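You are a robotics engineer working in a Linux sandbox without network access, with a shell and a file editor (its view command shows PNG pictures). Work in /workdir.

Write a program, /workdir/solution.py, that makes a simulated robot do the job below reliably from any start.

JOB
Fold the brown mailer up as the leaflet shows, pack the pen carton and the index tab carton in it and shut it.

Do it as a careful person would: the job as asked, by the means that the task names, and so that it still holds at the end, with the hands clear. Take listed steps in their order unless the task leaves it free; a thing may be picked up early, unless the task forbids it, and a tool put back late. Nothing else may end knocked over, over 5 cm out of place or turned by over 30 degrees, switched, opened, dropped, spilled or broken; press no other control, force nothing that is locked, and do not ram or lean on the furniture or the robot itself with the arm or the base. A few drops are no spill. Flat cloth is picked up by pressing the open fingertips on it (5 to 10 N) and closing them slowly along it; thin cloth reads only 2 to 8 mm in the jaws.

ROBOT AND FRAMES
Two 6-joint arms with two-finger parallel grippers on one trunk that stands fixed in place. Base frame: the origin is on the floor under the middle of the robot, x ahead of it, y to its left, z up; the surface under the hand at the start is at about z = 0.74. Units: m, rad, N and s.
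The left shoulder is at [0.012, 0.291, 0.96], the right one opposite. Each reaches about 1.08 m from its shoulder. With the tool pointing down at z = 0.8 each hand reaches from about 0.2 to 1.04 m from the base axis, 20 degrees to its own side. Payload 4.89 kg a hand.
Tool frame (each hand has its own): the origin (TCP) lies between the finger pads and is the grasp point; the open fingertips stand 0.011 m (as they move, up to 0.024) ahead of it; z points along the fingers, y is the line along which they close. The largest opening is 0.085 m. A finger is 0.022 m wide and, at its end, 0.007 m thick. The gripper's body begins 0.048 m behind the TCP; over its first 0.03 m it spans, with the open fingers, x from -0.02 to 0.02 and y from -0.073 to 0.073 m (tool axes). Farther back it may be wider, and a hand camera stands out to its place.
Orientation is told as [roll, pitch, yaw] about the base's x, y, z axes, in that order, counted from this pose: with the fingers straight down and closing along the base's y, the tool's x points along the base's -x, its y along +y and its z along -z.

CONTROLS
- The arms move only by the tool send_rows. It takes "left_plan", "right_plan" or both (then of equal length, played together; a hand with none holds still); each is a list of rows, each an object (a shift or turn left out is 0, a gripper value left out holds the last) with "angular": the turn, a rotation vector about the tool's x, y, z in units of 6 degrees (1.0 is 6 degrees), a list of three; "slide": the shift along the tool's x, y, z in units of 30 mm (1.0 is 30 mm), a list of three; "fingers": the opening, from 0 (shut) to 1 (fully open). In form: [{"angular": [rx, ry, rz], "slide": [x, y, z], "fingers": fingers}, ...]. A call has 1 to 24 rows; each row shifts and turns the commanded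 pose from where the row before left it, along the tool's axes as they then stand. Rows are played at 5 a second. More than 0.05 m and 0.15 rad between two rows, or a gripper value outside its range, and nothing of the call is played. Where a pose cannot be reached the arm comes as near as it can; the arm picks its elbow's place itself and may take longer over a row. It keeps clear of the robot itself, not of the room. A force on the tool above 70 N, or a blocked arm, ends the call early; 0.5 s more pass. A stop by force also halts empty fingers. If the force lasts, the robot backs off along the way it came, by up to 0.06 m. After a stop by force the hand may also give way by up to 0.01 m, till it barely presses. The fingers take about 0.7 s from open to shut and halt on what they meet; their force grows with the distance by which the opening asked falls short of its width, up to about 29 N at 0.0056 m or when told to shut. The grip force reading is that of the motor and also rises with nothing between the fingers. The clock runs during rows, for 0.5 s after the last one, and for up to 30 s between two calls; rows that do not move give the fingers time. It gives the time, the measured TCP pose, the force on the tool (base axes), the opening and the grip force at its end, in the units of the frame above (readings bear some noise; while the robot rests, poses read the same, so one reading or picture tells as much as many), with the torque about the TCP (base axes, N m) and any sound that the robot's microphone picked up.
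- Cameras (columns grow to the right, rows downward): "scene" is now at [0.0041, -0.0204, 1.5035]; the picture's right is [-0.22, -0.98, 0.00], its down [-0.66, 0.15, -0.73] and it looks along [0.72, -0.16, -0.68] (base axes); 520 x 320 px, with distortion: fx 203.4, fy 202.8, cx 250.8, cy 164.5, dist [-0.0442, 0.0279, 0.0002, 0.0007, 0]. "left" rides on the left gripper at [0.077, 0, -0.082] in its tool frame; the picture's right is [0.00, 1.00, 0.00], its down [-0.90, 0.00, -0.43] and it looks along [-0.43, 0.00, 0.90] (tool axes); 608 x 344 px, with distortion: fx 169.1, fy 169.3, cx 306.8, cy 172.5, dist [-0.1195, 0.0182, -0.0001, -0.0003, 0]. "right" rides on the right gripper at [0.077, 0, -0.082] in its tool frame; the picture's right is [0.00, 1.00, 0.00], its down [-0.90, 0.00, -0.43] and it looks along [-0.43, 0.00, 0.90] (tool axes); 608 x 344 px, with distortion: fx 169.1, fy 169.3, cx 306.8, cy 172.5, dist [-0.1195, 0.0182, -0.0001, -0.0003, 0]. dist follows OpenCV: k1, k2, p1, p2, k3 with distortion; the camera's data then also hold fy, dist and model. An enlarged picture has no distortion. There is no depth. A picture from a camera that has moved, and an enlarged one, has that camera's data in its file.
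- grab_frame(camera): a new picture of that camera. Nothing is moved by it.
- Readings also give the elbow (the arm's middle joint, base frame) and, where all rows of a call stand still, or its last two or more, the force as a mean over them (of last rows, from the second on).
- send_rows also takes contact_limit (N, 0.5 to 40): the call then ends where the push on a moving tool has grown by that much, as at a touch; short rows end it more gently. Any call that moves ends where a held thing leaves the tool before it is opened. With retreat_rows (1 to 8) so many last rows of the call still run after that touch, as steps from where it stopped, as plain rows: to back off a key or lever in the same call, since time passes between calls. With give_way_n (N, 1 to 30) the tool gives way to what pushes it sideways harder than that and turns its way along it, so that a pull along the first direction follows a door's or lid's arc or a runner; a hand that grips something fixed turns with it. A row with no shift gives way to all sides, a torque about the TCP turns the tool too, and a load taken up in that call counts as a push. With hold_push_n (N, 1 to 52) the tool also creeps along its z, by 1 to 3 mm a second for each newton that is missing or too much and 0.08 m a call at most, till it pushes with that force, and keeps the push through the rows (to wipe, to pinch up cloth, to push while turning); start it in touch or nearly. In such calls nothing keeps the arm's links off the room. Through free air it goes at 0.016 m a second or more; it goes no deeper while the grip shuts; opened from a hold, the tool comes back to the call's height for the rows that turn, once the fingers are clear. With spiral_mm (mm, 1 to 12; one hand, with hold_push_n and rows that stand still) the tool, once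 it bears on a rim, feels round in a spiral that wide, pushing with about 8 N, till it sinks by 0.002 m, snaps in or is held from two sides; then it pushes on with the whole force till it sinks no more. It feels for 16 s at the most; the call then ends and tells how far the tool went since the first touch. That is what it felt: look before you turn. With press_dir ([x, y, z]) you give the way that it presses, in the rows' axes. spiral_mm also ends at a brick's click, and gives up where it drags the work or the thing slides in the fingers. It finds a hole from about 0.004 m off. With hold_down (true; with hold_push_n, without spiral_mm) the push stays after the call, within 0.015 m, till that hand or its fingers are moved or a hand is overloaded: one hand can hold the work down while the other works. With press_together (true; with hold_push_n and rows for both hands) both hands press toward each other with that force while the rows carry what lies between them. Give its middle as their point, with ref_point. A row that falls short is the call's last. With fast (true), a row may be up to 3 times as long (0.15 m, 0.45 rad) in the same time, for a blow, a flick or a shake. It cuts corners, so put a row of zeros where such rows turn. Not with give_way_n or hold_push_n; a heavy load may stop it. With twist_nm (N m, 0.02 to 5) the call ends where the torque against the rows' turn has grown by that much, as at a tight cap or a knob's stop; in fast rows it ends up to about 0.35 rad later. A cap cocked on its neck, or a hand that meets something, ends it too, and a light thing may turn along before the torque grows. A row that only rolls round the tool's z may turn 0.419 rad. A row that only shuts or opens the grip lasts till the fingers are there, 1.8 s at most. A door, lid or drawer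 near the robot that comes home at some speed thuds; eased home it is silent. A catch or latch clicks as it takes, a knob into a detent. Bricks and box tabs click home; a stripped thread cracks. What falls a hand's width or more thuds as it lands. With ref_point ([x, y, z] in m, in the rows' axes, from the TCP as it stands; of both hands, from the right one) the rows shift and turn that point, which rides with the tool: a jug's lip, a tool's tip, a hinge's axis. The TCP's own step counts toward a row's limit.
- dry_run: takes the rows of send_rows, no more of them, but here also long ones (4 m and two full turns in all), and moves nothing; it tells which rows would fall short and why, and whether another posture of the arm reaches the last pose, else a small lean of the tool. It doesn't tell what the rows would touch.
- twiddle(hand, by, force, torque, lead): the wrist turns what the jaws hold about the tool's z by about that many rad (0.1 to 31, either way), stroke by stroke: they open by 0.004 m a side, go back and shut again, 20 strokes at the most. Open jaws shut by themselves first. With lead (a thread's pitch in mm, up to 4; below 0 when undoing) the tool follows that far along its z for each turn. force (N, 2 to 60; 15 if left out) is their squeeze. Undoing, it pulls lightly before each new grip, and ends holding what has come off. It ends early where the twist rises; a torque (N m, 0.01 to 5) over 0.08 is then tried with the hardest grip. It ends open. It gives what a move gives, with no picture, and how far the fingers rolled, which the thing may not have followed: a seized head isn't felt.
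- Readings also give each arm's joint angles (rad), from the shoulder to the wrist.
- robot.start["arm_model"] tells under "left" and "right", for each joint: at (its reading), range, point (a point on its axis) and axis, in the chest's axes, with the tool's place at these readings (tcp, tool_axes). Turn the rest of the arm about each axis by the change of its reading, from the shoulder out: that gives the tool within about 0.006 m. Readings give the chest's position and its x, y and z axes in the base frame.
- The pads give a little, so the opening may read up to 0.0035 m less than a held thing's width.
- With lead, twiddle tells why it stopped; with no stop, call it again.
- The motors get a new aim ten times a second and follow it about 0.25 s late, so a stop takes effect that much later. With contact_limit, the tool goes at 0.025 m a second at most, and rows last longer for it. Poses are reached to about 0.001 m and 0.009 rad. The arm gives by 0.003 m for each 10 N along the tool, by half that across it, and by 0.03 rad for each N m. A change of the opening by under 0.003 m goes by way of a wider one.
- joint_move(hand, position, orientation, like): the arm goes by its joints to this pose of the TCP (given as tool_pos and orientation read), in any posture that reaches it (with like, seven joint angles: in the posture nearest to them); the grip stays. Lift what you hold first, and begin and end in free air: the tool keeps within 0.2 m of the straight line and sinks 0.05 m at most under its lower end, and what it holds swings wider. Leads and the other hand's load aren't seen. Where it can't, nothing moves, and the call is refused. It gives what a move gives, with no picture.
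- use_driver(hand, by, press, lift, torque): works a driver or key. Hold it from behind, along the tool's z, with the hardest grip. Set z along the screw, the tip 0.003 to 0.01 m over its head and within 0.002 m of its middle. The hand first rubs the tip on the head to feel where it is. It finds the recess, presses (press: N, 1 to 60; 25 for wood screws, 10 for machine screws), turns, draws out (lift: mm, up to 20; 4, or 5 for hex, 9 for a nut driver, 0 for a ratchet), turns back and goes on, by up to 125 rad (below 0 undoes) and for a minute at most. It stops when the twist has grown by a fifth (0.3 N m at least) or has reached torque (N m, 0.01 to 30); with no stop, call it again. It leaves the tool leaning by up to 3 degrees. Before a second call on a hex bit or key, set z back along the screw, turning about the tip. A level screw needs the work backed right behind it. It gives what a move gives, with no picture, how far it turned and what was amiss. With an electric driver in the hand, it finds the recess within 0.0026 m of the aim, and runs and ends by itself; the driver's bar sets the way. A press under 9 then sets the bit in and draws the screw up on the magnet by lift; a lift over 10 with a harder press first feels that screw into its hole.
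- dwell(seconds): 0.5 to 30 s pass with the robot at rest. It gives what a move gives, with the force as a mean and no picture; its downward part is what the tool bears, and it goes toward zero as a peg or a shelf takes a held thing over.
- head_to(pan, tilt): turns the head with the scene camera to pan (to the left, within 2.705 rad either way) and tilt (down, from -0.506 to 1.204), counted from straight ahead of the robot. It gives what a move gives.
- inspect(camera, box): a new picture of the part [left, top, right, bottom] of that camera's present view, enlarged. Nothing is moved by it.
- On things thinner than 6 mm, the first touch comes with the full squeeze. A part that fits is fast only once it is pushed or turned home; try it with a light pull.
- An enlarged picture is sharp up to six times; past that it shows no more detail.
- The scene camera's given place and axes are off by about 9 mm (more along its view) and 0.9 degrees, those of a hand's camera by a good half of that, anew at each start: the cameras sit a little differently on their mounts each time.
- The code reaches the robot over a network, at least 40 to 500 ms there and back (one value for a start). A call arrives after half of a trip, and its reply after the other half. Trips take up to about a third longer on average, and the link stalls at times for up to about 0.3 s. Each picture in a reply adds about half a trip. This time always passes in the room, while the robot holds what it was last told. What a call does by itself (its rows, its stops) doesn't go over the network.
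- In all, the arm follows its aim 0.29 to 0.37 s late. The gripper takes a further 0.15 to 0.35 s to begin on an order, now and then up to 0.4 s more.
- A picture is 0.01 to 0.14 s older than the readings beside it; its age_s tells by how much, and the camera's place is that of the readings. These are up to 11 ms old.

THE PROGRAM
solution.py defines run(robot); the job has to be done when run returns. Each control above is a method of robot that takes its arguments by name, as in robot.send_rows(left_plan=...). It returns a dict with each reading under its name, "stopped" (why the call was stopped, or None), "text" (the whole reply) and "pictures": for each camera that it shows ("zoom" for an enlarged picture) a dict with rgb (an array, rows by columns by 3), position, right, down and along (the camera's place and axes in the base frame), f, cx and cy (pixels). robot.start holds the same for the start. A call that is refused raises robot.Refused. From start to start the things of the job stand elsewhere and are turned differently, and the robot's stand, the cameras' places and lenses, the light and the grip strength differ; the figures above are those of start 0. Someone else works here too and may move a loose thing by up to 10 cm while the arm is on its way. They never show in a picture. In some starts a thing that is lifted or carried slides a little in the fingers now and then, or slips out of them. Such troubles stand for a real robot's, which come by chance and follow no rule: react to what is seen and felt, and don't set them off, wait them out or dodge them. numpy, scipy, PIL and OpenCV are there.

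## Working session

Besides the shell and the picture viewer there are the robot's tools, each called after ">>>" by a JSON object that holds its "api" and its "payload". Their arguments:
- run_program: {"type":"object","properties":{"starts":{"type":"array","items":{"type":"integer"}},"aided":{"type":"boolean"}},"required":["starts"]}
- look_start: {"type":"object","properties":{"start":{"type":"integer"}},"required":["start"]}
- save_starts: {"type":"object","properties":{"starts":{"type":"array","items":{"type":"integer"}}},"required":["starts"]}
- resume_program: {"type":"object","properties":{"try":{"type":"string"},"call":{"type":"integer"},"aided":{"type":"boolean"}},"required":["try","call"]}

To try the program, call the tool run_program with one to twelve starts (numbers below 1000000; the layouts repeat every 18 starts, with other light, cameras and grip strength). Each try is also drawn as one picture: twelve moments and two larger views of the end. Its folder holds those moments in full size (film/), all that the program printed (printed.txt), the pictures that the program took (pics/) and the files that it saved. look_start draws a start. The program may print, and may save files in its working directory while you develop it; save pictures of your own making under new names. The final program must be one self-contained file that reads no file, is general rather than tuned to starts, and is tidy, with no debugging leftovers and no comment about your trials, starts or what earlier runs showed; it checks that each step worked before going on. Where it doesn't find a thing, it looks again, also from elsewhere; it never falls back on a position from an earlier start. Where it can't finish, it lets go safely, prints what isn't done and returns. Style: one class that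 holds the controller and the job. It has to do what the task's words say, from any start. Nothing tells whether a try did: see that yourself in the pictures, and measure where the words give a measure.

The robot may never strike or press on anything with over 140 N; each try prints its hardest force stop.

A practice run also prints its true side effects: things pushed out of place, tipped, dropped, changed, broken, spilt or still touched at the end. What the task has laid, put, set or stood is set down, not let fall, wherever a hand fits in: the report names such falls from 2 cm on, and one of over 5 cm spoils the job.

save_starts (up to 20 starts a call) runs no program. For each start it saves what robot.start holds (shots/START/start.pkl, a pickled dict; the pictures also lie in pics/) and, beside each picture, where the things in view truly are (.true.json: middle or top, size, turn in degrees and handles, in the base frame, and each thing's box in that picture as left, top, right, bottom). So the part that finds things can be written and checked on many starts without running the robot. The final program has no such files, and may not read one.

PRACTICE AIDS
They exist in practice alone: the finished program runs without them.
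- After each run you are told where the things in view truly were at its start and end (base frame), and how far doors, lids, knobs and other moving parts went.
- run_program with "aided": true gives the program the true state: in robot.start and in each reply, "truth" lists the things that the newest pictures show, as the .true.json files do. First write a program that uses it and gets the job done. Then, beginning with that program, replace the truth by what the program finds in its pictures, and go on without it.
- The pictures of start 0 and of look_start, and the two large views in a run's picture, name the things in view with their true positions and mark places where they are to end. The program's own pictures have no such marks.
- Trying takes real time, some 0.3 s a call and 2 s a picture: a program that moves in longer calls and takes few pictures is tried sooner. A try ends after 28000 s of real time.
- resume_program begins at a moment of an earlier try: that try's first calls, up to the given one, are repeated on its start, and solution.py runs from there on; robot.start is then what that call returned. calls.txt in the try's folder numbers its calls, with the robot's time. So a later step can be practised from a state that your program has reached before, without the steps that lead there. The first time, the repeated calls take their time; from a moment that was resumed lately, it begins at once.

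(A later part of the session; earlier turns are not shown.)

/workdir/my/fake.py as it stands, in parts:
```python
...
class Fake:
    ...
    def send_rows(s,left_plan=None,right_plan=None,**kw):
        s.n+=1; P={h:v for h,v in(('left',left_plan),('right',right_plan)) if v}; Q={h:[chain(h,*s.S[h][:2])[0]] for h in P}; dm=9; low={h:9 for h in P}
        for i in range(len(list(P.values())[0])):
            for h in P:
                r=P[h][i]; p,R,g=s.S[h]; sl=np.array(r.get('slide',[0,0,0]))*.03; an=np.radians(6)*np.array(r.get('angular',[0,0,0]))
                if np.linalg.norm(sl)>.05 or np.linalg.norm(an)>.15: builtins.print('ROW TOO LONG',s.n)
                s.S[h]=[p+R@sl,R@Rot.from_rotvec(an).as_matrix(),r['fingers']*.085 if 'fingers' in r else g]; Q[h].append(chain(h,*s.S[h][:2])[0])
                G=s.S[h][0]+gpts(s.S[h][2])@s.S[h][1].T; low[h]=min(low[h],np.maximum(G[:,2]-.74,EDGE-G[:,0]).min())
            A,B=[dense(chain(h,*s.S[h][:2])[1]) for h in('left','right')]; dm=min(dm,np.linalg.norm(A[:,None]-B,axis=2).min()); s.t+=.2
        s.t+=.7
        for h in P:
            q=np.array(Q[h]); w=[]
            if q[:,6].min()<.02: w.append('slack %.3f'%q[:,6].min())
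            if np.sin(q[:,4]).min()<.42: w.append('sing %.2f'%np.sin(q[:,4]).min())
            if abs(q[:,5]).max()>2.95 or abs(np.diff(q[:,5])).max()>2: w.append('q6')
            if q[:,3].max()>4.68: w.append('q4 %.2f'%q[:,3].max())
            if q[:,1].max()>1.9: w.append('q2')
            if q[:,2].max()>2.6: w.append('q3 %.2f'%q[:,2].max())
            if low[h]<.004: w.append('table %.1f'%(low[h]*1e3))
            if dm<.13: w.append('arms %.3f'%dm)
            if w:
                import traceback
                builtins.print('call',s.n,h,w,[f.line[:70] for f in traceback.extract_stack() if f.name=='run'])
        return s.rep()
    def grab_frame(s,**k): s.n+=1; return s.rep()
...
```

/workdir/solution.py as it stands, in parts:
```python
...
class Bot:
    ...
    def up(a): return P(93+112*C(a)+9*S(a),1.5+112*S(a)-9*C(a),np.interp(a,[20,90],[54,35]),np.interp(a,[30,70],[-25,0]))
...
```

View /workdir/my/a.png

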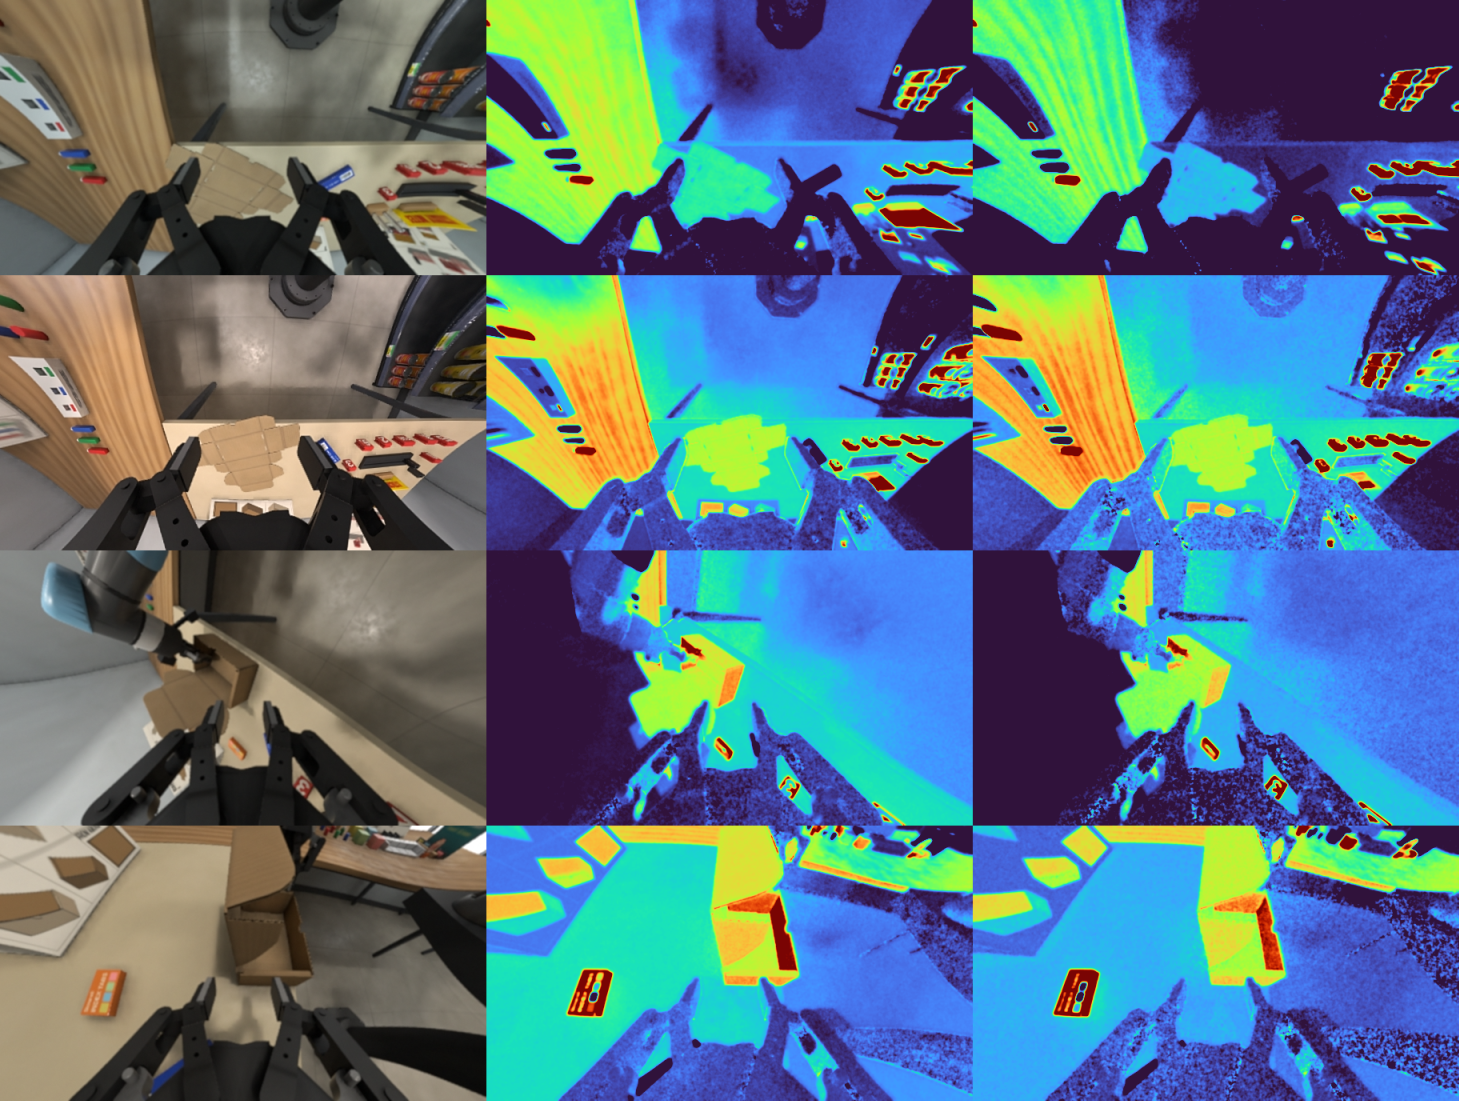

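```bash
cd /workdir; mkdir -p src; cat > src/a_head.py <<'E'
"""Fold the brown mailer, pack the pen carton and the index tab carton in it, and shut it.

Lengths are in mm and angles in degrees; they are converted where the robot is called.
The mailer's own frame lies under the middle of its base: X runs along the front wall to
the right, Y toward the lid and Z up. A `side` is +1 for the right and -1 for the left, and
names a half of the mailer as well as the hand that works on it.
"""
import re
from collections import namedtuple

import cv2
import numpy as np
from scipy.spatial.transform import Rotation

LEFT, RIGHT = -1, 1
NAME = {LEFT: "left", RIGHT: "right"}
UP = np.array([0.0, 0.0, 1.0])


# ---------------------------------------------------------------------------- geometry

def sin(angle):
    return np.sin(np.radians(angle))


def cos(angle):
    return np.cos(np.radians(angle))


def wrap(angle, period=360):
    return (angle + period / 2) % period - period / 2


def unit(v):
    v = np.asarray(v, float)
    return v / np.maximum(np.linalg.norm(v, axis=-1, keepdims=True), 1e-9)


def turned(rotvec):
    return Rotation.from_rotvec(np.asarray(rotvec, float), degrees=True).as_matrix()


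def angle_between(a, b):
    return np.degrees(Rotation.from_matrix(a.T @ b).magnitude())


def spaced(outline, spacing):
    """Evenly spaced points on a closed outline, and its direction at each of them."""
    points, ways = [], []
    for a, b in zip(outline, np.roll(outline, -1, axis=0)):
        count = int(round(np.linalg.norm(b - a) / spacing))
        points += [a + (b - a) * (i + 0.5) / count for i in range(count)]
        ways += [unit(b - a)] * count
    return np.reshape(points, (-1, 2)), np.reshape(ways, (-1, 2))


# ---------------------------------------------------------------------------- the robot

Pose = namedtuple("Pose", "tcp axes gap step", defaults=(45,))
FINGERS_DOWN = np.diag([-1.0, 1.0, -1.0])
FULL_GAP = 85
PAD_WIDTH, PAD_DEPTH = 22, 6.5
HAND_CAMERA = np.array([77.0, 0.0, -82.0])


def tool_axes(along, camera):
    """Tool axes with the fingers along one direction and the camera toward another."""
    z = unit(along)
    x = unit(camera - z * np.dot(camera, z))
    return np.column_stack([x, np.cross(z, x), z])


def lean_and_roll(axes):
    """Split tool axes into a lean from the vertical (two parts) and a roll of the wrist."""
    z = axes[:, 2]
    lean = unit(np.cross(-UP, z)) * np.degrees(np.arccos(np.clip(-z[2], -1, 1)))
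    rest = turned(-lean) @ axes @ FINGERS_DOWN
    return np.array([lean[0], lean[1], np.degrees(np.arctan2(rest[1, 0], rest[0, 0]))])


def leaned_and_rolled(parts):
    return turned([parts[0], parts[1], 0]) @ turned(UP * parts[2]) @ FINGERS_DOWN


def tips_at(point, axes, gap=0, x=0, y=0, back=0):
    """The pose that has the spot (x, y) of the fingertips' plane `back` short of a point."""
    ahead = np.sqrt(57.5 ** 2 - (gap / 2 - 5.7) ** 2) - 33.4
    return Pose(point - axes @ [x, y, ahead + back], axes, gap)


def shifted(pose, by):
    return pose._replace(tcp=pose.tcp + by, step=45)


def slowly(step, *poses):
    """The same poses, to be reached in rows no longer than `step`."""
    return [pose._replace(step=step) for pose in poses]


def viewing(target, distance, heading, lean, roll):
    """A pose that leans toward a heading and has a target in its camera's clear view."""
    axes = leaned_and_rolled([lean * sin(heading), -lean * cos(heading), roll])
    sight = np.array([-sin(10), 0, cos(10)])
    return Pose(target - axes @ (HAND_CAMERA + distance * sight), axes, FULL_GAP)


def shoulder(side):
    return np.array([60.0, -420.0 * side, 960.0])


def reach_to_spare(side, pose):
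    """How much farther the arm could stretch at a pose; below zero if it can't take it."""
    mirror = np.diag([1.0, side, 1.0])
    x, y, z = (mirror @ pose.axes @ mirror).T
    wrist = mirror @ (pose.tcp - shoulder(side)) - 242 * z
    pan = np.arctan2(wrist[1], wrist[0]) - np.arcsin(min(1, 134 / np.hypot(*wrist[:2])))
    across = np.array([-np.sin(pan), np.cos(pan), 0])
    link = unit(np.cross(z, across))
    if abs(z @ across) > 0.92 or abs(np.arctan2(y @ link, -x @ link)) > 2.9:
        return -100.0
    return 817 - np.linalg.norm(wrist - 100 * link - 134 * across)


E
cat > src/c_motion.py <<'E'
    # ------------------------------------------------------------------------ moving

    def measured(self, side):
        name = NAME[side]
        axes = Rotation.from_euler("xyz", self.reply[name + "_orientation"]).as_matrix()
        return Pose(1000 * np.array(self.reply[name + "_tool_pos"]), axes @ FINGERS_DOWN,
                    1000 * self.reply[name + "_gripper_width"])

    def force(self, side):
        return np.array(self.reply[NAME[side] + "_force"])

    def rebase(self, side):
        """Count further steps from where the hand really is."""
        self.aim[side] = self.measured(side)._replace(gap=self.aim[side].gap)

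    def rows_along(self, side, waypoints):
        rows, here = [], self.aim[side]
        for goal in waypoints:
            first, last = lean_and_roll(here.axes), lean_and_roll(goal.axes)
            way = [leaned_and_rolled(parts) for parts in np.linspace(first, last, 9)]
            turn = 8 * max(map(angle_between, way, way[1:]))
            count = int(max(np.linalg.norm(goal.tcp - here.tcp) / goal.step, turn / 8.2)) + 1
            rows += [Pose(here.tcp + share * (goal.tcp - here.tcp),
                          leaned_and_rolled(first + share * (last - first)), goal.gap)
                     for share in np.arange(1, count + 1) / count]
            here = goal
        return rows

    def send(self, rows):
        plans = {}
        for side, poses in rows.items():
            plan = plans[NAME[side] + "_plan"] = []
            for pose in poses:
                last = self.aim[side]
                turn = Rotation.from_matrix(last.axes.T @ pose.axes).as_rotvec(degrees=True)
                plan.append({"slide": (last.axes.T @ (pose.tcp - last.tcp) / 30).tolist(),
                             "angular": (turn / 6).tolist(),
                             "fingers": float(np.clip(pose.gap / FULL_GAP, 0, 1))})
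                self.aim[side] = pose
        self.reply = self.robot.send_rows(**plans)
        for line in self.reply["text"].splitlines():
            if line.startswith("heard"):
                self.clicks += line.count("click")

    def move_both(self, ways, free=False, carrying=False):
        """Lead the hands through their waypoints; False if what they carry is lost.

        `free` says that the hands end in free air, so that their error can be taken out.
        """
        rows = {side: self.rows_along(side, way) for side, way in ways.items()}
        count = max(map(len, rows.values()))
        rows = {side: way + way[-1:] * (count - len(way)) for side, way in rows.items()}
        done = stops = 0
        while done < count:
            self.send({side: way[done:done + 24] for side, way in rows.items()})
            stop = self.reply["stopped"]
            if stop:
                # A stop relaxes both arms, so a hand that held something down presses anew.
                for side in NAME:
                    rows.setdefault(side, [self.aim[side]] * count)
                    self.rebase(side)
                stops += 1
                if "left the tool" not in stop or stops > 4:
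                    raise RuntimeError(stop)
                if carrying:
                    return False
                row = re.search(r"row (\d+)", stop)
                done += max(int(row.group(1)) - 2, 0) if row else min(23, count - done - 1)
                rows = {side: self.rows_along(side, way[done:]) for side, way in rows.items()}
                done, count = 0, max(map(len, rows.values()))
                rows = {side: way + way[-1:] * (count - len(way)) for side, way in rows.items()}
                continue
            done += 24
            for side in rows:
                short = np.linalg.norm(self.measured(side).tcp - self.aim[side].tcp)
                if short > 10 + 0.8 * np.linalg.norm(self.force(side)):
                    self.rebase(side)
                    raise RuntimeError(f"the {NAME[side]} arm fell {short:.0f} mm short")
        if free:
            for side in ways:
                self.rebase(side)
        return True

    def move(self, side, *waypoints, **how):
        return self.move_both({side: waypoints}, **how)

E
cat > /tmp/t.py <<'E'
class Job:
    def __init__(self,robot):
        self.robot=robot; self.reply=robot.start; self.clicks=0; self.aim={s:self.measured(s) for s in NAME}
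#M
def run(robot):
    j=Job(robot); t=np.array([820,-340,740.])
    for r,l in (((430,0,0,0),(560,-60,38,-60)),((340,90,32,-90),(430,-40,35,50)),((340,0,30,60),(520,-70,50,100))):
        j.move_both({RIGHT:[viewing(t,*r)],LEFT:[viewing(t+[0,100,0],*l)]},free=True)
        for c in('left','right'): robot.grab_frame(camera=c)
        robot.inspect(camera='scene',box=[170,100,370,223])
E
python - <<'E'
s=open('/tmp/t.py').read().replace('#M\n',open('/workdir/src/c_motion.py').read())
open('/workdir/solution.py','w').write(open('/workdir/src/a_head.py').read()+s)
import pickle
for i in (0,1,7):
    d=pickle.load(open(f'/workdir/shots/{i}/start.pkl','rb')); d['pose']=0; pickle.dump(d,open(f'/tmp/s{i}.pkl','wb'))
E
sed -i 's/if dm<.13/if dm<float(os.environ.get("DM",.13))/' my/fake.py
for i in 0 1 7; do DM=.25 python my/fake.py /tmp/s$i.pkl; done
```

```text
fake ok: calls 12 time 11
fake ok: calls 12 time 11
fake ok: calls 12 time 11
```

>>> {"api": "run_program", "payload": {"starts": [0,1,2,4,7,8,13,14], "aided": true}}

```text
start 0: the program ran to its end; ended at 13 s after 12 calls; force stops 0; side effects: none; picture: runs/035_start0/film.png
truly, at the start (base frame, m): brown mailer middle [0.826, -0.365, 0.741], turned 74.0 degrees; pen carton middle [0.766, 0.045, 0.749], turned -124.0 degrees; brown mailer inside top [0.823, -0.364, 0.743], turned 74.0 degrees; index tab carton middle [0.954, -0.038, 0.749], turned -12.0 degrees; brown mailer left lid wing middle [0.636, -0.418, 0.741], turned to 0.0 degrees (shut 90.0, open 0.0); brown mailer left back ear middle [0.715, -0.451, 0.741], turned to 0.0 degrees (shut 90.0, open 0.0); brown mailer lid middle [0.666, -0.318, 0.741], turned to -0.0 degrees (shut 90.0, open 0.0); figure six block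 middle [0.73, 0.182, 0.765], turned -93.0 degrees; brown mailer tuck flap middle [0.59, -0.296, 0.741], turned to -0.0 degrees (shut 90.0, open 0.0); brown mailer back wall middle [0.745, -0.341, 0.741], turned to -0.0 degrees (shut 90.0, open 0.0); brown mailer left outer wall middle [0.791, -0.484, 0.741], turned to -0.0 degrees (shut 90.0, open 0.0); brown mailer left wall top middle [0.782, -0.517, 0.741], turned to 0.0 degrees (shut 90.0, open 0.0); brown mailer left inner wall middle [0.772, -0.549, 0.741], turned to 0.0 degrees (shut 90.0, open 0.0); figure two block middle [0.72, 0.272, 0.765], turned -84.0 degrees; figure three block middle [0.84, 0.157, 0.765], turned -85.0 degrees; brown mailer right lid wing middle [0.695, -0.218, 0.741], turned to 0.0 degrees (shut 90.0, open 0.0)
truly, at the end (base frame, m): brown mailer middle [0.826, -0.365, 0.741], turned 74.0 degrees; pen carton middle [0.766, 0.045, 0.749], turned -124.0 degrees; brown mailer inside top [0.823, -0.364, 0.743], turned 74.0 degrees; index tab carton middle [0.954, -0.038, 0.749], turned -12.0 degrees; brown mailer lid middle [0.666, -0.318, 0.741], turned to -0.0 degrees (shut 90.0, open 0.0); brown mailer back wall middle [0.745, -0.341, 0.741], turned to -0.0 degrees (shut 90.0, open 0.0); brown mailer right lid wing middle [0.695, -0.218, 0.741], turned to 0.0 degrees (shut 90.0, open 0.0); brown mailer left lid wing middle [0.636, -0.418, 0.741], turned to 0.0 degrees (shut 90.0, open 0.0); brown mailer tuck flap middle [0.59, -0.296, 0.741], turned to -0.0 degrees (shut 90.0, open 0.0); brown mailer right back ear middle [0.779, -0.233, 0.741], turned to 0.0 degrees (shut 90.0, open 0.0); brown mailer left back ear middle [0.715, -0.451, 0.741], turned to 0.0 degrees (shut 90.0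, open 0.0); brown mailer right outer wall middle [0.861, -0.246, 0.741], turned to -0.0 degrees (shut 90.0, open 0.0); brown mailer left outer wall middle [0.791, -0.484, 0.741], turned to -0.0 degrees (shut 90.0, open 0.0); figure six block middle [0.73, 0.182, 0.765], turned -93.0 degrees; brown mailer right wall top middle [0.871, -0.214, 0.741], turned to 0.0 degrees (shut 90.0, open 0.0); brown mailer left wall top middle [0.782, -0.517, 0.741], turned to 0.0 degrees (shut 90.0, open 0.0)
truly, parts that move: brown mailer left lid wing turns from 90 (shut) to 0 (open) degrees: 0 at the start, 0 to 0 on the way, 0 at the end; brown mailer left back ear turns from 90 (shut) to 0 (open) degrees: 0 at the start, 0 to 0 on the way, 0 at the end; brown mailer lid turns from 90 (shut) to 0 (open) degrees: -0 at the start, -0 to -0 on the way, -0 at the end; brown mailer tuck flap turns from 90 (shut) to 0 (open) degrees: -0 at the start, -0 to -0 on the way, -0 at the end; brown mailer back wall turns from 90 (shut) to 0 (open) degrees: -0 at the start, -0 to -0 on the way, -0 at the end; brown mailer left outer wall turns from 90 (shut) to 0 (open) degrees: -0 at the start, -0 to -0 on the way, -0 at the end; brown mailer left wall top turns from 90 (shut) to 0 (open) degrees: 0 at the start, 0 to 0 on the way, 0 at the end; brown mailer left inner wall turns from 90 (shut) to 0 (open) degrees: 0 at the start, 0 to 0 on the way, 0 at the end

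start 1: the program ran to its end; ended at 17 s after 12 calls; force stops 0; side effects: none; picture: runs/035_start1/film.png
truly, at the start (base frame, m): brown mailer middle [0.798, -0.484, 0.741], turned -21.0 degrees; pen carton middle [0.942, -0.133, 0.749], turned -63.0 degrees; brown mailer inside top [0.799, -0.48, 0.743], turned -21.0 degrees; index tab carton middle [0.656, -0.248, 0.749], turned 139.0 degrees; brown mailer left front ear middle [0.662, -0.52, 0.741], turned to -0.0 degrees (shut 90.0, open 0.0); brown mailer left inner wall middle [0.62, -0.415, 0.741], turned to 0.0 degrees (shut 90.0, open 0.0); brown mailer left wall top middle [0.651, -0.427, 0.741], turned to 0.0 degrees (shut 90.0, open 0.0); brown mailer left outer wall middle [0.683, -0.439, 0.741], turned to -0.0 degrees (shut 90.0, open 0.0); brown mailer front wall middle [0.767, -0.563, 0.741], turned to 0.0 degrees (shut 90.0, open 0.0); figure eight block middle [0.665, 0.392, 0.765], turned -95.0 degrees; brown mailer left back ear middle [0.722, -0.365, 0.741], turned to 0.0 degrees (shut 90.0, open 0.0); word block middle [0.67, 0.282, 0.765], turned -92.0 degrees; brown mailer back wall middle [0.829, -0.405, 0.741], turned to -0.0 degrees (shut 90.0, open 0.0); brown mailer right front ear middle [0.874, -0.603, 0.741], turned to -0.0 degrees (shut 90.0, open 0.0); brown mailer left lid wing middle [0.762, -0.29, 0.741], turned to 0.0 degrees (shut 90.0, open 0.0); figure two block middle [0.67, 0.172, 0.765], turned -84.0 degrees
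truly, at the end (base frame, m): brown mailer middle [0.798, -0.484, 0.741], turned -21.0 degrees; pen carton middle [0.942, -0.133, 0.749], turned -63.0 degrees; brown mailer inside top [0.799, -0.48, 0.743], turned -21.0 degrees; index tab carton middle [0.656, -0.248, 0.749], turned 139.0 degrees; brown mailer left back ear middle [0.722, -0.365, 0.741], turned to 0.0 degrees (shut 90.0, open 0.0); brown mailer left lid wing middle [0.762, -0.29, 0.741], turned to 0.0 degrees (shut 90.0, open 0.0); brown mailer left wall top middle [0.651, -0.427, 0.741], turned to 0.0 degrees (shut 90.0, open 0.0); brown mailer left outer wall middle [0.683, -0.439, 0.741], turned to -0.0 degrees (shut 90.0, open 0.0); brown mailer left inner wall middle [0.62, -0.415, 0.741], turned to 0.0 degrees (shut 90.0, open 0.0); figure six block middle [0.68, 0.082, 0.765], turned -93.0 degrees; brown mailer back wall middle [0.829, -0.405, 0.741], turned to -0.0 degrees (shut 90.0, open 0.0); brown mailer lid middle [0.859, -0.328, 0.741], turned to -0.0 degrees (shut 90.0, open 0.0); figure three block middle [0.79, 0.057, 0.765], turned -85.0 degrees; figure two block middle [0.67, 0.172, 0.765], turned -84.0 degrees; grooved post middle [0.9, 0.049, 0.798], turned -180.0 degrees; brown mailer tuck flap middle [0.888, -0.254, 0.741], turned to -0.0 degrees (shut 90.0, open 0.0)
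truly, parts that move: brown mailer left front ear turns from 90 (shut) to 0 (open) degrees: -0 at the start, -0 to -0 on the way, -0 at the end; brown mailer left inner wall turns from 90 (shut) to 0 (open) degrees: 0 at the start, 0 to 0 on the way, 0 at the end; brown mailer left wall top turns from 90 (shut) to 0 (open) degrees: 0 at the start, 0 to 0 on the way, 0 at the end; brown mailer left outer wall turns from 90 (shut) to 0 (open) degrees: -0 at the start, -0 to -0 on the way, -0 at the end; brown mailer front wall turns from 90 (shut) to 0 (open) degrees: 0 at the start, 0 to 0 on the way, 0 at the end; brown mailer left back ear turns from 90 (shut) to 0 (open) degrees: 0 at the start, 0 to 0 on the way, 0 at the end; brown mailer back wall turns from 90 (shut) to 0 (open) degrees: -0 at the start, -0 to -0 on the way, -0 at the end; brown mailer right front ear turns from 90 (shut) to 0 (open) degrees: -0 at the start, -0 to -0 on the way, -0 at the end

start 2: the program ran to its end; ended at 12 s after 12 calls; force stops 0; side effects: none; picture: runs/035_start2/film.png
truly, at the start (base frame, m): brown mailer middle [0.828, -0.207, 0.741], turned 178.0 degrees; pen carton middle [0.671, 0.025, 0.749], turned 74.0 degrees; brown mailer inside top [0.828, -0.211, 0.743], turned 178.0 degrees; index tab carton middle [0.845, 0.051, 0.749], turned -134.0 degrees; figure six block middle [0.68, 0.182, 0.765], turned -93.0 degrees; brown mailer right lid wing middle [0.719, -0.372, 0.741], turned to 0.0 degrees (shut 90.0, open 0.0); brown mailer right back ear middle [0.712, -0.287, 0.741], turned to 0.0 degrees (shut 90.0, open 0.0); figure two block middle [0.67, 0.272, 0.765], turned -84.0 degrees; brown mailer right inner wall middle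 [0.637, -0.202, 0.741], turned to 0.0 degrees (shut 90.0, open 0.0); brown mailer right wall top middle [0.67, -0.203, 0.741], turned to 0.0 degrees (shut 90.0, open 0.0); figure three block middle [0.79, 0.157, 0.765], turned -85.0 degrees; brown mailer right outer wall middle [0.704, -0.204, 0.741], turned to -0.0 degrees (shut 90.0, open 0.0); brown mailer lid middle [0.823, -0.375, 0.741], turned to -0.0 degrees (shut 90.0, open 0.0); brown mailer tuck flap middle [0.821, -0.454, 0.741], turned to -0.0 degrees (shut 90.0, open 0.0); brown mailer back wall middle [0.826, -0.292, 0.741], turned to -0.0 degrees (shut 90.0, open 0.0); brown mailer right front ear middle [0.716, -0.121, 0.741], turned to -0.0 degrees (shut 90.0, open 0.0)
truly, at the end (base frame, m): brown mailer middle [0.828, -0.207, 0.741], turned 178.0 degrees; pen carton middle [0.671, 0.025, 0.749], turned 74.0 degrees; brown mailer inside top [0.828, -0.211, 0.743], turned 178.0 degrees; index tab carton middle [0.845, 0.051, 0.749], turned -134.0 degrees; brown mailer right back ear middle [0.712, -0.287, 0.741], turned to 0.0 degrees (shut 90.0, open 0.0); brown mailer right lid wing middle [0.719, -0.372, 0.741], turned to 0.0 degrees (shut 90.0, open 0.0); brown mailer right outer wall middle [0.704, -0.204, 0.741], turned to -0.0 degrees (shut 90.0, open 0.0); brown mailer right wall top middle [0.67, -0.203, 0.741], turned to 0.0 degrees (shut 90.0, open 0.0); brown mailer back wall middle [0.826, -0.292, 0.741], turned to -0.0 degrees (shut 90.0, open 0.0); brown mailer lid middle [0.823, -0.375, 0.741], turned to -0.0 degrees (shut 90.0, open 0.0); brown mailer right inner wall middle [0.637, -0.202, 0.741], turned to 0.0 degrees (shut 90.0, open 0.0); brown mailer tuck flap middle [0.821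, -0.454, 0.741], turned to -0.0 degrees (shut 90.0, open 0.0); figure six block middle [0.68, 0.182, 0.765], turned -93.0 degrees; figure three block middle [0.79, 0.157, 0.765], turned -85.0 degrees; brown mailer right front ear middle [0.716, -0.121, 0.741], turned to -0.0 degrees (shut 90.0, open 0.0); grooved post middle [0.9, 0.149, 0.798], turned -180.0 degrees
truly, parts that move: brown mailer right lid wing turns from 90 (shut) to 0 (open) degrees: 0 at the start, 0 to 0 on the way, 0 at the end; brown mailer right back ear turns from 90 (shut) to 0 (open) degrees: 0 at the start, 0 to 0 on the way, 0 at the end; brown mailer right inner wall turns from 90 (shut) to 0 (open) degrees: 0 at the start, 0 to 0 on the way, 0 at the end; brown mailer right wall top turns from 90 (shut) to 0 (open) degrees: 0 at the start, 0 to 0 on the way, 0 at the end; brown mailer right outer wall turns from 90 (shut) to 0 (open) degrees: -0 at the start, -0 to -0 on the way, -0 at the end; brown mailer lid turns from 90 (shut) to 0 (open) degrees: -0 at the start, -0 to -0 on the way, -0 at the end; brown mailer tuck flap turns from 90 (shut) to 0 (open) degrees: -0 at the start, -0 to -0 on the way, -0 at the end; brown mailer back wall turns from 90 (shut) to 0 (open) degrees: -0 at the start, -0 to -0 on the way, -0 at the end

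start 4: the program ran to its end; ended at 14 s after 12 calls; force stops 0; side effects: none; picture: runs/035_start4/film.png
truly, at the start (base frame, m): brown mailer middle [0.796, -0.406, 0.741], turned -74.0 degrees; pen carton middle [0.823, -0.06, 0.749], turned -136.0 degrees; brown mailer inside top [0.8, -0.405, 0.743], turned -74.0 degrees; index tab carton middle [0.941, -0.034, 0.749], turned -101.0 degrees; brown mailer left front ear middle [0.685, -0.319, 0.741], turned to -0.0 degrees (shut 90.0, open 0.0); brown mailer front wall middle [0.715, -0.429, 0.741], turned to -0.0 degrees (shut 90.0, open 0.0); figure six block middle [0.78, 0.082, 0.765], turned -93.0 degrees; figure two block middle [0.77, 0.172, 0.765], turned -84.0 degrees; brown mailer left outer wall middle [0.763, -0.286, 0.741], turned to -0.0 degrees (shut 90.0, open 0.0); brown mailer left wall top middle [0.753, -0.254, 0.741], turned to 0.0 degrees (shut 90.0, open 0.0); brown mailer right front ear middle [0.748, -0.538, 0.741], turned to -0.0 degrees (shut 90.0, open 0.0); brown mailer left inner wall middle [0.744, -0.222, 0.741], turned to 0.0 degrees (shut 90.0, open 0.0); word block middle [0.77, 0.282, 0.765], turned -92.0 degrees
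truly, at the end (base frame, m): brown mailer middle [0.796, -0.406, 0.741], turned -74.0 degrees; pen carton middle [0.823, -0.06, 0.749], turned -136.0 degrees; brown mailer inside top [0.8, -0.405, 0.743], turned -74.0 degrees; index tab carton middle [0.941, -0.034, 0.749], turned -101.0 degrees; brown mailer left front ear middle [0.685, -0.319, 0.741], turned to -0.0 degrees (shut 90.0, open 0.0); brown mailer left outer wall middle [0.763, -0.286, 0.741], turned to -0.0 degrees (shut 90.0, open 0.0); brown mailer left wall top middle [0.753, -0.254, 0.741], turned to 0.0 degrees (shut 90.0, open 0.0); brown mailer front wall middle [0.715, -0.429, 0.741], turned to -0.0 degrees (shut 90.0, open 0.0); brown mailer left inner wall middle [0.744, -0.222, 0.741], turned to 0.0 degrees (shut 90.0, open 0.0); brown mailer left back ear middle [0.845, -0.274, 0.741], turned to 0.0 degrees (shut 90.0, open 0.0); figure six block middle [0.78, 0.082, 0.765], turned -93.0 degrees; brown mailer back wall middle [0.878, -0.382, 0.741], turned to -0.0 degrees (shut 90.0, open 0.0); figure two block middle [0.77, 0.172, 0.765], turned -84.0 degrees; brown mailer right front ear middle [0.748, -0.538, 0.741], turned to -0.0 degrees (shut 90.0, open 0.0); figure three block middle [0.89, 0.057, 0.765], turned -85.0 degrees; brown mailer right outer wall middle [0.83, -0.525, 0.741], turned to -0.0 degrees (shut 90.0, open 0.0)
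truly, parts that move: brown mailer left front ear turns from 90 (shut) to 0 (open) degrees: -0 at the start, -0 to -0 on the way, -0 at the end; brown mailer front wall turns from 90 (shut) to 0 (open) degrees: -0 at the start, -0 to -0 on the way, -0 at the end; brown mailer left outer wall turns from 90 (shut) to 0 (open) degrees: -0 at the start, -0 to -0 on the way, -0 at the end; brown mailer left wall top turns from 90 (shut) to 0 (open) degrees: 0 at the start, 0 to 0 on the way, 0 at the end; brown mailer right front ear turns from 90 (shut) to 0 (open) degrees: -0 at the start, -0 to -0 on the way, -0 at the end; brown mailer left inner wall turns from 90 (shut) to 0 (open) degrees: 0 at the start, 0 to 0 on the way, 0 at the end; brown mailer back wall turns from 90 (shut) to 0 (open) degrees: -0 at the start, -0 to -0 on the way, -0 at the end; brown mailer left back ear turns from 90 (shut) to 0 (open) degrees: 0 at the start, 0 to 0 on the way, 0 at the end

start 7: the program ran to its end; ended at 16 s after 12 calls; force stops 0; side effects: none; picture: runs/035_start7/film.png
truly, at the start (base frame, m): brown mailer middle [0.734, -0.425, 0.741], turned -121.0 degrees; pen carton middle [0.722, -0.1, 0.749], turned 128.0 degrees; brown mailer inside top [0.738, -0.427, 0.743], turned -121.0 degrees; index tab carton middle [0.894, -0.056, 0.749], turned 4.0 degrees; brown mailer right front ear middle [0.605, -0.48, 0.741], turned to -0.0 degrees (shut 90.0, open 0.0); brown mailer front wall middle [0.662, -0.382, 0.741], turned to 0.0 degrees (shut 90.0, open 0.0); brown mailer right outer wall middle [0.671, -0.532, 0.741], turned to -0.0 degrees (shut 90.0, open 0.0); brown mailer right wall top middle [0.653, -0.561, 0.741], turned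 to 0.0 degrees (shut 90.0, open 0.0); brown mailer right inner wall middle [0.636, -0.589, 0.741], turned to 0.0 degrees (shut 90.0, open 0.0); brown mailer left front ear middle [0.722, -0.285, 0.741], turned to -0.0 degrees (shut 90.0, open 0.0); figure six block middle [0.68, 0.182, 0.765], turned -93.0 degrees; brown mailer right back ear middle [0.747, -0.566, 0.741], turned to 0.0 degrees (shut 90.0, open 0.0); brown mailer left outer wall middle [0.798, -0.319, 0.741], turned to -0.0 degrees (shut 90.0, open 0.0); figure three block middle [0.79, 0.157, 0.765], turned -85.0 degrees; figure two block middle [0.67, 0.272, 0.765], turned -84.0 degrees; brown mailer back wall middle [0.807, -0.469, 0.741], turned to -0.0 degrees (shut 90.0, open 0.0)
truly, at the end (base frame, m): brown mailer middle [0.734, -0.425, 0.741], turned -121.0 degrees; pen carton middle [0.722, -0.1, 0.749], turned 128.0 degrees; brown mailer inside top [0.738, -0.427, 0.743], turned -121.0 degrees; index tab carton middle [0.894, -0.056, 0.749], turned 4.0 degrees; brown mailer left front ear middle [0.722, -0.285, 0.741], turned to -0.0 degrees (shut 90.0, open 0.0); brown mailer front wall middle [0.662, -0.382, 0.741], turned to 0.0 degrees (shut 90.0, open 0.0); brown mailer left outer wall middle [0.798, -0.319, 0.741], turned to -0.0 degrees (shut 90.0, open 0.0); brown mailer left wall top middle [0.816, -0.29, 0.741], turned to 0.0 degrees (shut 90.0, open 0.0); brown mailer left inner wall middle [0.833, -0.262, 0.741], turned to 0.0 degrees (shut 90.0, open 0.0); brown mailer left back ear middle [0.864, -0.371, 0.741], turned to 0.0 degrees (shut 90.0, open 0.0); brown mailer back wall middle [0.807, -0.469, 0.741], turned to -0.0 degrees (shut 90.0, open 0.0); brown mailer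 right front ear middle [0.605, -0.48, 0.741], turned to -0.0 degrees (shut 90.0, open 0.0); figure six block middle [0.68, 0.182, 0.765], turned -93.0 degrees; figure three block middle [0.79, 0.157, 0.765], turned -85.0 degrees; brown mailer right outer wall middle [0.671, -0.532, 0.741], turned to -0.0 degrees (shut 90.0, open 0.0); grooved post middle [0.9, 0.149, 0.798], turned -180.0 degrees
truly, parts that move: brown mailer right front ear turns from 90 (shut) to 0 (open) degrees: -0 at the start, -0 to -0 on the way, -0 at the end; brown mailer front wall turns from 90 (shut) to 0 (open) degrees: 0 at the start, 0 to 0 on the way, 0 at the end; brown mailer right outer wall turns from 90 (shut) to 0 (open) degrees: -0 at the start, -0 to -0 on the way, -0 at the end; brown mailer right wall top turns from 90 (shut) to 0 (open) degrees: 0 at the start, 0 to 0 on the way, 0 at the end; brown mailer right inner wall turns from 90 (shut) to 0 (open) degrees: 0 at the start, 0 to 0 on the way, 0 at the end; brown mailer left front ear turns from 90 (shut) to 0 (open) degrees: -0 at the start, -0 to -0 on the way, -0 at the end; brown mailer right back ear turns from 90 (shut) to 0 (open) degrees: 0 at the start, 0 to 0 on the way, 0 at the end; brown mailer left outer wall turns from 90 (shut) to 0 (open) degrees: -0 at the start, -0 to -0 on the way, -0 at the end

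start 8: the program ran to its end; ended at 15 s after 12 calls; force stops 0; side effects: none; picture: runs/035_start8/film.png
truly, at the start (base frame, m): brown mailer middle [0.789, -0.335, 0.741], turned -180.0 degrees; pen carton middle [0.721, -0.124, 0.749], turned -80.0 degrees; brown mailer inside top [0.789, -0.339, 0.743], turned -180.0 degrees; index tab carton middle [0.902, -0.12, 0.749], turned -4.0 degrees; brown mailer right inner wall middle [0.598, -0.335, 0.741], turned to -0.0 degrees (shut 90.0, open 0.0); figure six block middle [0.68, 0.132, 0.765], turned -93.0 degrees; brown mailer right wall top middle [0.631, -0.335, 0.741], turned to -0.0 degrees (shut 90.0, open 0.0); brown mailer right outer wall middle [0.665, -0.335, 0.741], turned to -0.0 degrees (shut 90.0, open 0.0); figure two block middle [0.67, 0.222, 0.765], turned -84.0 degrees; brown mailer right back ear middle [0.675, -0.418, 0.741], turned to 0.0 degrees (shut 90.0, open 0.0); figure three block middle [0.79, 0.107, 0.765], turned -85.0 degrees; brown mailer right front ear middle [0.675, -0.252, 0.741], turned to -0.0 degrees (shut 90.0, open 0.0); brown mailer right lid wing middle [0.685, -0.503, 0.741], turned to 0.0 degrees (shut 90.0, open 0.0); grooved post middle [0.9, 0.099, 0.798], turned -180.0 degrees; word block middle [0.67, 0.332, 0.765], turned -92.0 degrees
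truly, at the end (base frame, m): brown mailer middle [0.789, -0.335, 0.741], turned -180.0 degrees; pen carton middle [0.721, -0.124, 0.749], turned -80.0 degrees; brown mailer inside top [0.789, -0.339, 0.743], turned -180.0 degrees; index tab carton middle [0.902, -0.12, 0.749], turned -4.0 degrees; brown mailer right outer wall middle [0.665, -0.335, 0.741], turned to -0.0 degrees (shut 90.0, open 0.0); brown mailer right wall top middle [0.631, -0.335, 0.741], turned to -0.0 degrees (shut 90.0, open 0.0); brown mailer right front ear middle [0.675, -0.252, 0.741], turned to -0.0 degrees (shut 90.0, open 0.0); brown mailer right back ear middle [0.675, -0.418, 0.741], turned to 0.0 degrees (shut 90.0, open 0.0); brown mailer right inner wall middle [0.598, -0.335, 0.741], turned to -0.0 degrees (shut 90.0, open 0.0); brown mailer front wall middle [0.789, -0.251, 0.741], turned to 0.0 degrees (shut 90.0, open 0.0); brown mailer back wall middle [0.789, -0.42, 0.741], turned to -0.0 degrees (shut 90.0, open 0.0); figure six block middle [0.68, 0.132, 0.765], turned -93.0 degrees; figure three block middle [0.79, 0.107, 0.765], turned -85.0 degrees; brown mailer right lid wing middle [0.685, -0.503, 0.741], turned to 0.0 degrees (shut 90.0, open 0.0); brown mailer lid middle [0.789, -0.502, 0.741], turned to -0.0 degrees (shut 90.0, open 0.0); grooved post middle [0.9, 0.099, 0.798], turned -180.0 degrees
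truly, parts that move: brown mailer right inner wall turns from 90 (shut) to 0 (open) degrees: -0 at the start, -0 to -0 on the way, -0 at the end; brown mailer right wall top turns from 90 (shut) to 0 (open) degrees: -0 at the start, -0 to -0 on the way, -0 at the end; brown mailer right outer wall turns from 90 (shut) to 0 (open) degrees: -0 at the start, -0 to -0 on the way, -0 at the end; brown mailer right back ear turns from 90 (shut) to 0 (open) degrees: 0 at the start, 0 to 0 on the way, 0 at the end; brown mailer right front ear turns from 90 (shut) to 0 (open) degrees: -0 at the start, -0 to -0 on the way, -0 at the end; brown mailer right lid wing turns from 90 (shut) to 0 (open) degrees: 0 at the start, 0 to 0 on the way, 0 at the end; brown mailer back wall turns from 90 (shut) to 0 (open) degrees: -0 at the start, -0 to -0 on the way, -0 at the end; brown mailer left outer wall turns from 90 (shut) to 0 (open) degrees: -0 at the start, -0 to -0 on the way, -0 at the end

start 13: the program ran to its end; ended at 12 s after 12 calls; force stops 0; side effects: none; picture: runs/035_start13/film.png
truly, at the start (base frame, m): brown mailer middle [0.749, -0.268, 0.741], turned -38.0 degrees; pen carton middle [0.692, 0.023, 0.749], turned -109.0 degrees; brown mailer inside top [0.751, -0.265, 0.743], turned -38.0 degrees; index tab carton middle [0.867, 0.056, 0.749], turned -45.0 degrees; figure six block middle [0.68, 0.182, 0.765], turned -93.0 degrees; figure two block middle [0.67, 0.272, 0.765], turned -84.0 degrees; brown mailer left front ear middle [0.608, -0.265, 0.741], turned to -0.0 degrees (shut 90.0, open 0.0); brown mailer front wall middle [0.697, -0.335, 0.741], turned to 0.0 degrees (shut 90.0, open 0.0); figure three block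 middle [0.79, 0.157, 0.765], turned -85.0 degrees; word block middle [0.67, 0.382, 0.765], turned -92.0 degrees; brown mailer left outer wall middle [0.65, -0.193, 0.741], turned to -0.0 degrees (shut 90.0, open 0.0); brown mailer left wall top middle [0.624, -0.172, 0.741], turned to 0.0 degrees (shut 90.0, open 0.0); brown mailer left inner wall middle [0.597, -0.152, 0.741], turned to 0.0 degrees (shut 90.0, open 0.0); brown mailer left back ear middle [0.709, -0.133, 0.741], turned to 0.0 degrees (shut 90.0, open 0.0); brown mailer right front ear middle [0.788, -0.404, 0.741], turned to -0.0 degrees (shut 90.0, open 0.0); grooved post middle [0.9, 0.149, 0.798], turned -180.0 degrees
truly, at the end (base frame, m): brown mailer middle [0.749, -0.268, 0.741], turned -38.0 degrees; pen carton middle [0.692, 0.023, 0.749], turned -109.0 degrees; brown mailer inside top [0.751, -0.265, 0.743], turned -38.0 degrees; index tab carton middle [0.867, 0.056, 0.749], turned -45.0 degrees; brown mailer front wall middle [0.697, -0.335, 0.741], turned to 0.0 degrees (shut 90.0, open 0.0); brown mailer left front ear middle [0.608, -0.265, 0.741], turned to -0.0 degrees (shut 90.0, open 0.0); brown mailer right front ear middle [0.788, -0.404, 0.741], turned to -0.0 degrees (shut 90.0, open 0.0); brown mailer left outer wall middle [0.65, -0.193, 0.741], turned to -0.0 degrees (shut 90.0, open 0.0); brown mailer right outer wall middle [0.847, -0.344, 0.741], turned to -0.0 degrees (shut 90.0, open 0.0); brown mailer back wall middle [0.8, -0.201, 0.741], turned to -0.0 degrees (shut 90.0, open 0.0); brown mailer left wall top middle [0.624, -0.172, 0.741], turned to 0.0 degrees (shut 90.0, open 0.0); brown mailer right wall top middle [0.873, -0.365, 0.741], turned to 0.0 degrees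 (shut 90.0, open 0.0); figure six block middle [0.68, 0.182, 0.765], turned -93.0 degrees; figure three block middle [0.79, 0.157, 0.765], turned -85.0 degrees; brown mailer left back ear middle [0.709, -0.133, 0.741], turned to 0.0 degrees (shut 90.0, open 0.0); brown mailer right back ear middle [0.889, -0.272, 0.741], turned to 0.0 degrees (shut 90.0, open 0.0)
truly, parts that move: brown mailer left front ear turns from 90 (shut) to 0 (open) degrees: -0 at the start, -0 to -0 on the way, -0 at the end; brown mailer front wall turns from 90 (shut) to 0 (open) degrees: 0 at the start, 0 to 0 on the way, 0 at the end; brown mailer left outer wall turns from 90 (shut) to 0 (open) degrees: -0 at the start, -0 to -0 on the way, -0 at the end; brown mailer left wall top turns from 90 (shut) to 0 (open) degrees: 0 at the start, 0 to 0 on the way, 0 at the end; brown mailer left inner wall turns from 90 (shut) to 0 (open) degrees: 0 at the start, 0 to 0 on the way, 0 at the end; brown mailer left back ear turns from 90 (shut) to 0 (open) degrees: 0 at the start, 0 to 0 on the way, 0 at the end; brown mailer right front ear turns from 90 (shut) to 0 (open) degrees: -0 at the start, -0 to -0 on the way, -0 at the end; brown mailer right outer wall turns from 90 (shut) to 0 (open) degrees: -0 at the start, -0 to -0 on the way, -0 at the end

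start 14: the program ran to its end; ended at 12 s after 12 calls; force stops 0; side effects: none; picture: runs/035_start14/film.png
truly, at the start (base frame, m): brown mailer middle [0.805, -0.462, 0.741], turned -63.0 degrees; pen carton middle [0.882, -0.02, 0.749], turned 100.0 degrees; brown mailer inside top [0.809, -0.46, 0.743], turned -63.0 degrees; index tab carton middle [0.963, -0.097, 0.749], turned -87.0 degrees; figure eight block middle [0.765, 0.442, 0.765], turned -95.0 degrees; word block middle [0.77, 0.332, 0.765], turned -92.0 degrees; brown mailer left front ear middle [0.679, -0.399, 0.741], turned to -0.0 degrees (shut 90.0, open 0.0); brown mailer front wall middle [0.731, -0.5, 0.741], turned to 0.0 degrees (shut 90.0, open 0.0); brown mailer left inner wall middle [0.718, -0.292, 0.741], turned to 0.0 degrees (shut 90.0, open 0.0); brown mailer left wall top middle [0.733, -0.321, 0.741], turned to 0.0 degrees (shut 90.0, open 0.0); figure two block middle [0.77, 0.222, 0.765], turned -84.0 degrees; brown mailer left outer wall middle [0.748, -0.352, 0.741], turned to -0.0 degrees (shut 90.0, open 0.0)
truly, at the end (base frame, m): brown mailer middle [0.805, -0.462, 0.741], turned -63.0 degrees; pen carton middle [0.882, -0.02, 0.749], turned 100.0 degrees; brown mailer inside top [0.809, -0.46, 0.743], turned -63.0 degrees; index tab carton middle [0.963, -0.097, 0.749], turned -87.0 degrees; brown mailer left wall top middle [0.733, -0.321, 0.741], turned to 0.0 degrees (shut 90.0, open 0.0); brown mailer left inner wall middle [0.718, -0.292, 0.741], turned to 0.0 degrees (shut 90.0, open 0.0); brown mailer left outer wall middle [0.748, -0.352, 0.741], turned to -0.0 degrees (shut 90.0, open 0.0); brown mailer left front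 ear middle [0.679, -0.399, 0.741], turned to -0.0 degrees (shut 90.0, open 0.0); brown mailer left back ear middle [0.827, -0.323, 0.741], turned to 0.0 degrees (shut 90.0, open 0.0); figure six block middle [0.78, 0.132, 0.765], turned -93.0 degrees; brown mailer front wall middle [0.731, -0.5, 0.741], turned to 0.0 degrees (shut 90.0, open 0.0); brown mailer back wall middle [0.881, -0.423, 0.741], turned to -0.0 degrees (shut 90.0, open 0.0); brown mailer left lid wing middle [0.907, -0.292, 0.741], turned to 0.0 degrees (shut 90.0, open 0.0); figure two block middle [0.77, 0.222, 0.765], turned -84.0 degrees; figure three block middle [0.89, 0.107, 0.765], turned -85.0 degrees; brown mailer lid middle [0.954, -0.385, 0.741], turned to -0.0 degrees (shut 90.0, open 0.0)
truly, parts that move: brown mailer left front ear turns from 90 (shut) to 0 (open) degrees: -0 at the start, -0 to -0 on the way, -0 at the end; brown mailer front wall turns from 90 (shut) to 0 (open) degrees: 0 at the start, 0 to 0 on the way, 0 at the end; brown mailer left inner wall turns from 90 (shut) to 0 (open) degrees: 0 at the start, 0 to 0 on the way, 0 at the end; brown mailer left wall top turns from 90 (shut) to 0 (open) degrees: 0 at the start, 0 to 0 on the way, 0 at the end; brown mailer left outer wall turns from 90 (shut) to 0 (open) degrees: -0 at the start, -0 to -0 on the way, -0 at the end; brown mailer left back ear turns from 90 (shut) to 0 (open) degrees: 0 at the start, 0 to 0 on the way, 0 at the end; brown mailer left lid wing turns from 90 (shut) to 0 (open) degrees: 0 at the start, 0 to 0 on the way, 0 at the end; brown mailer back wall turns from 90 (shut) to 0 (open) degrees: -0 at the start, -0 to -0 on the way, -0 at the end
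```

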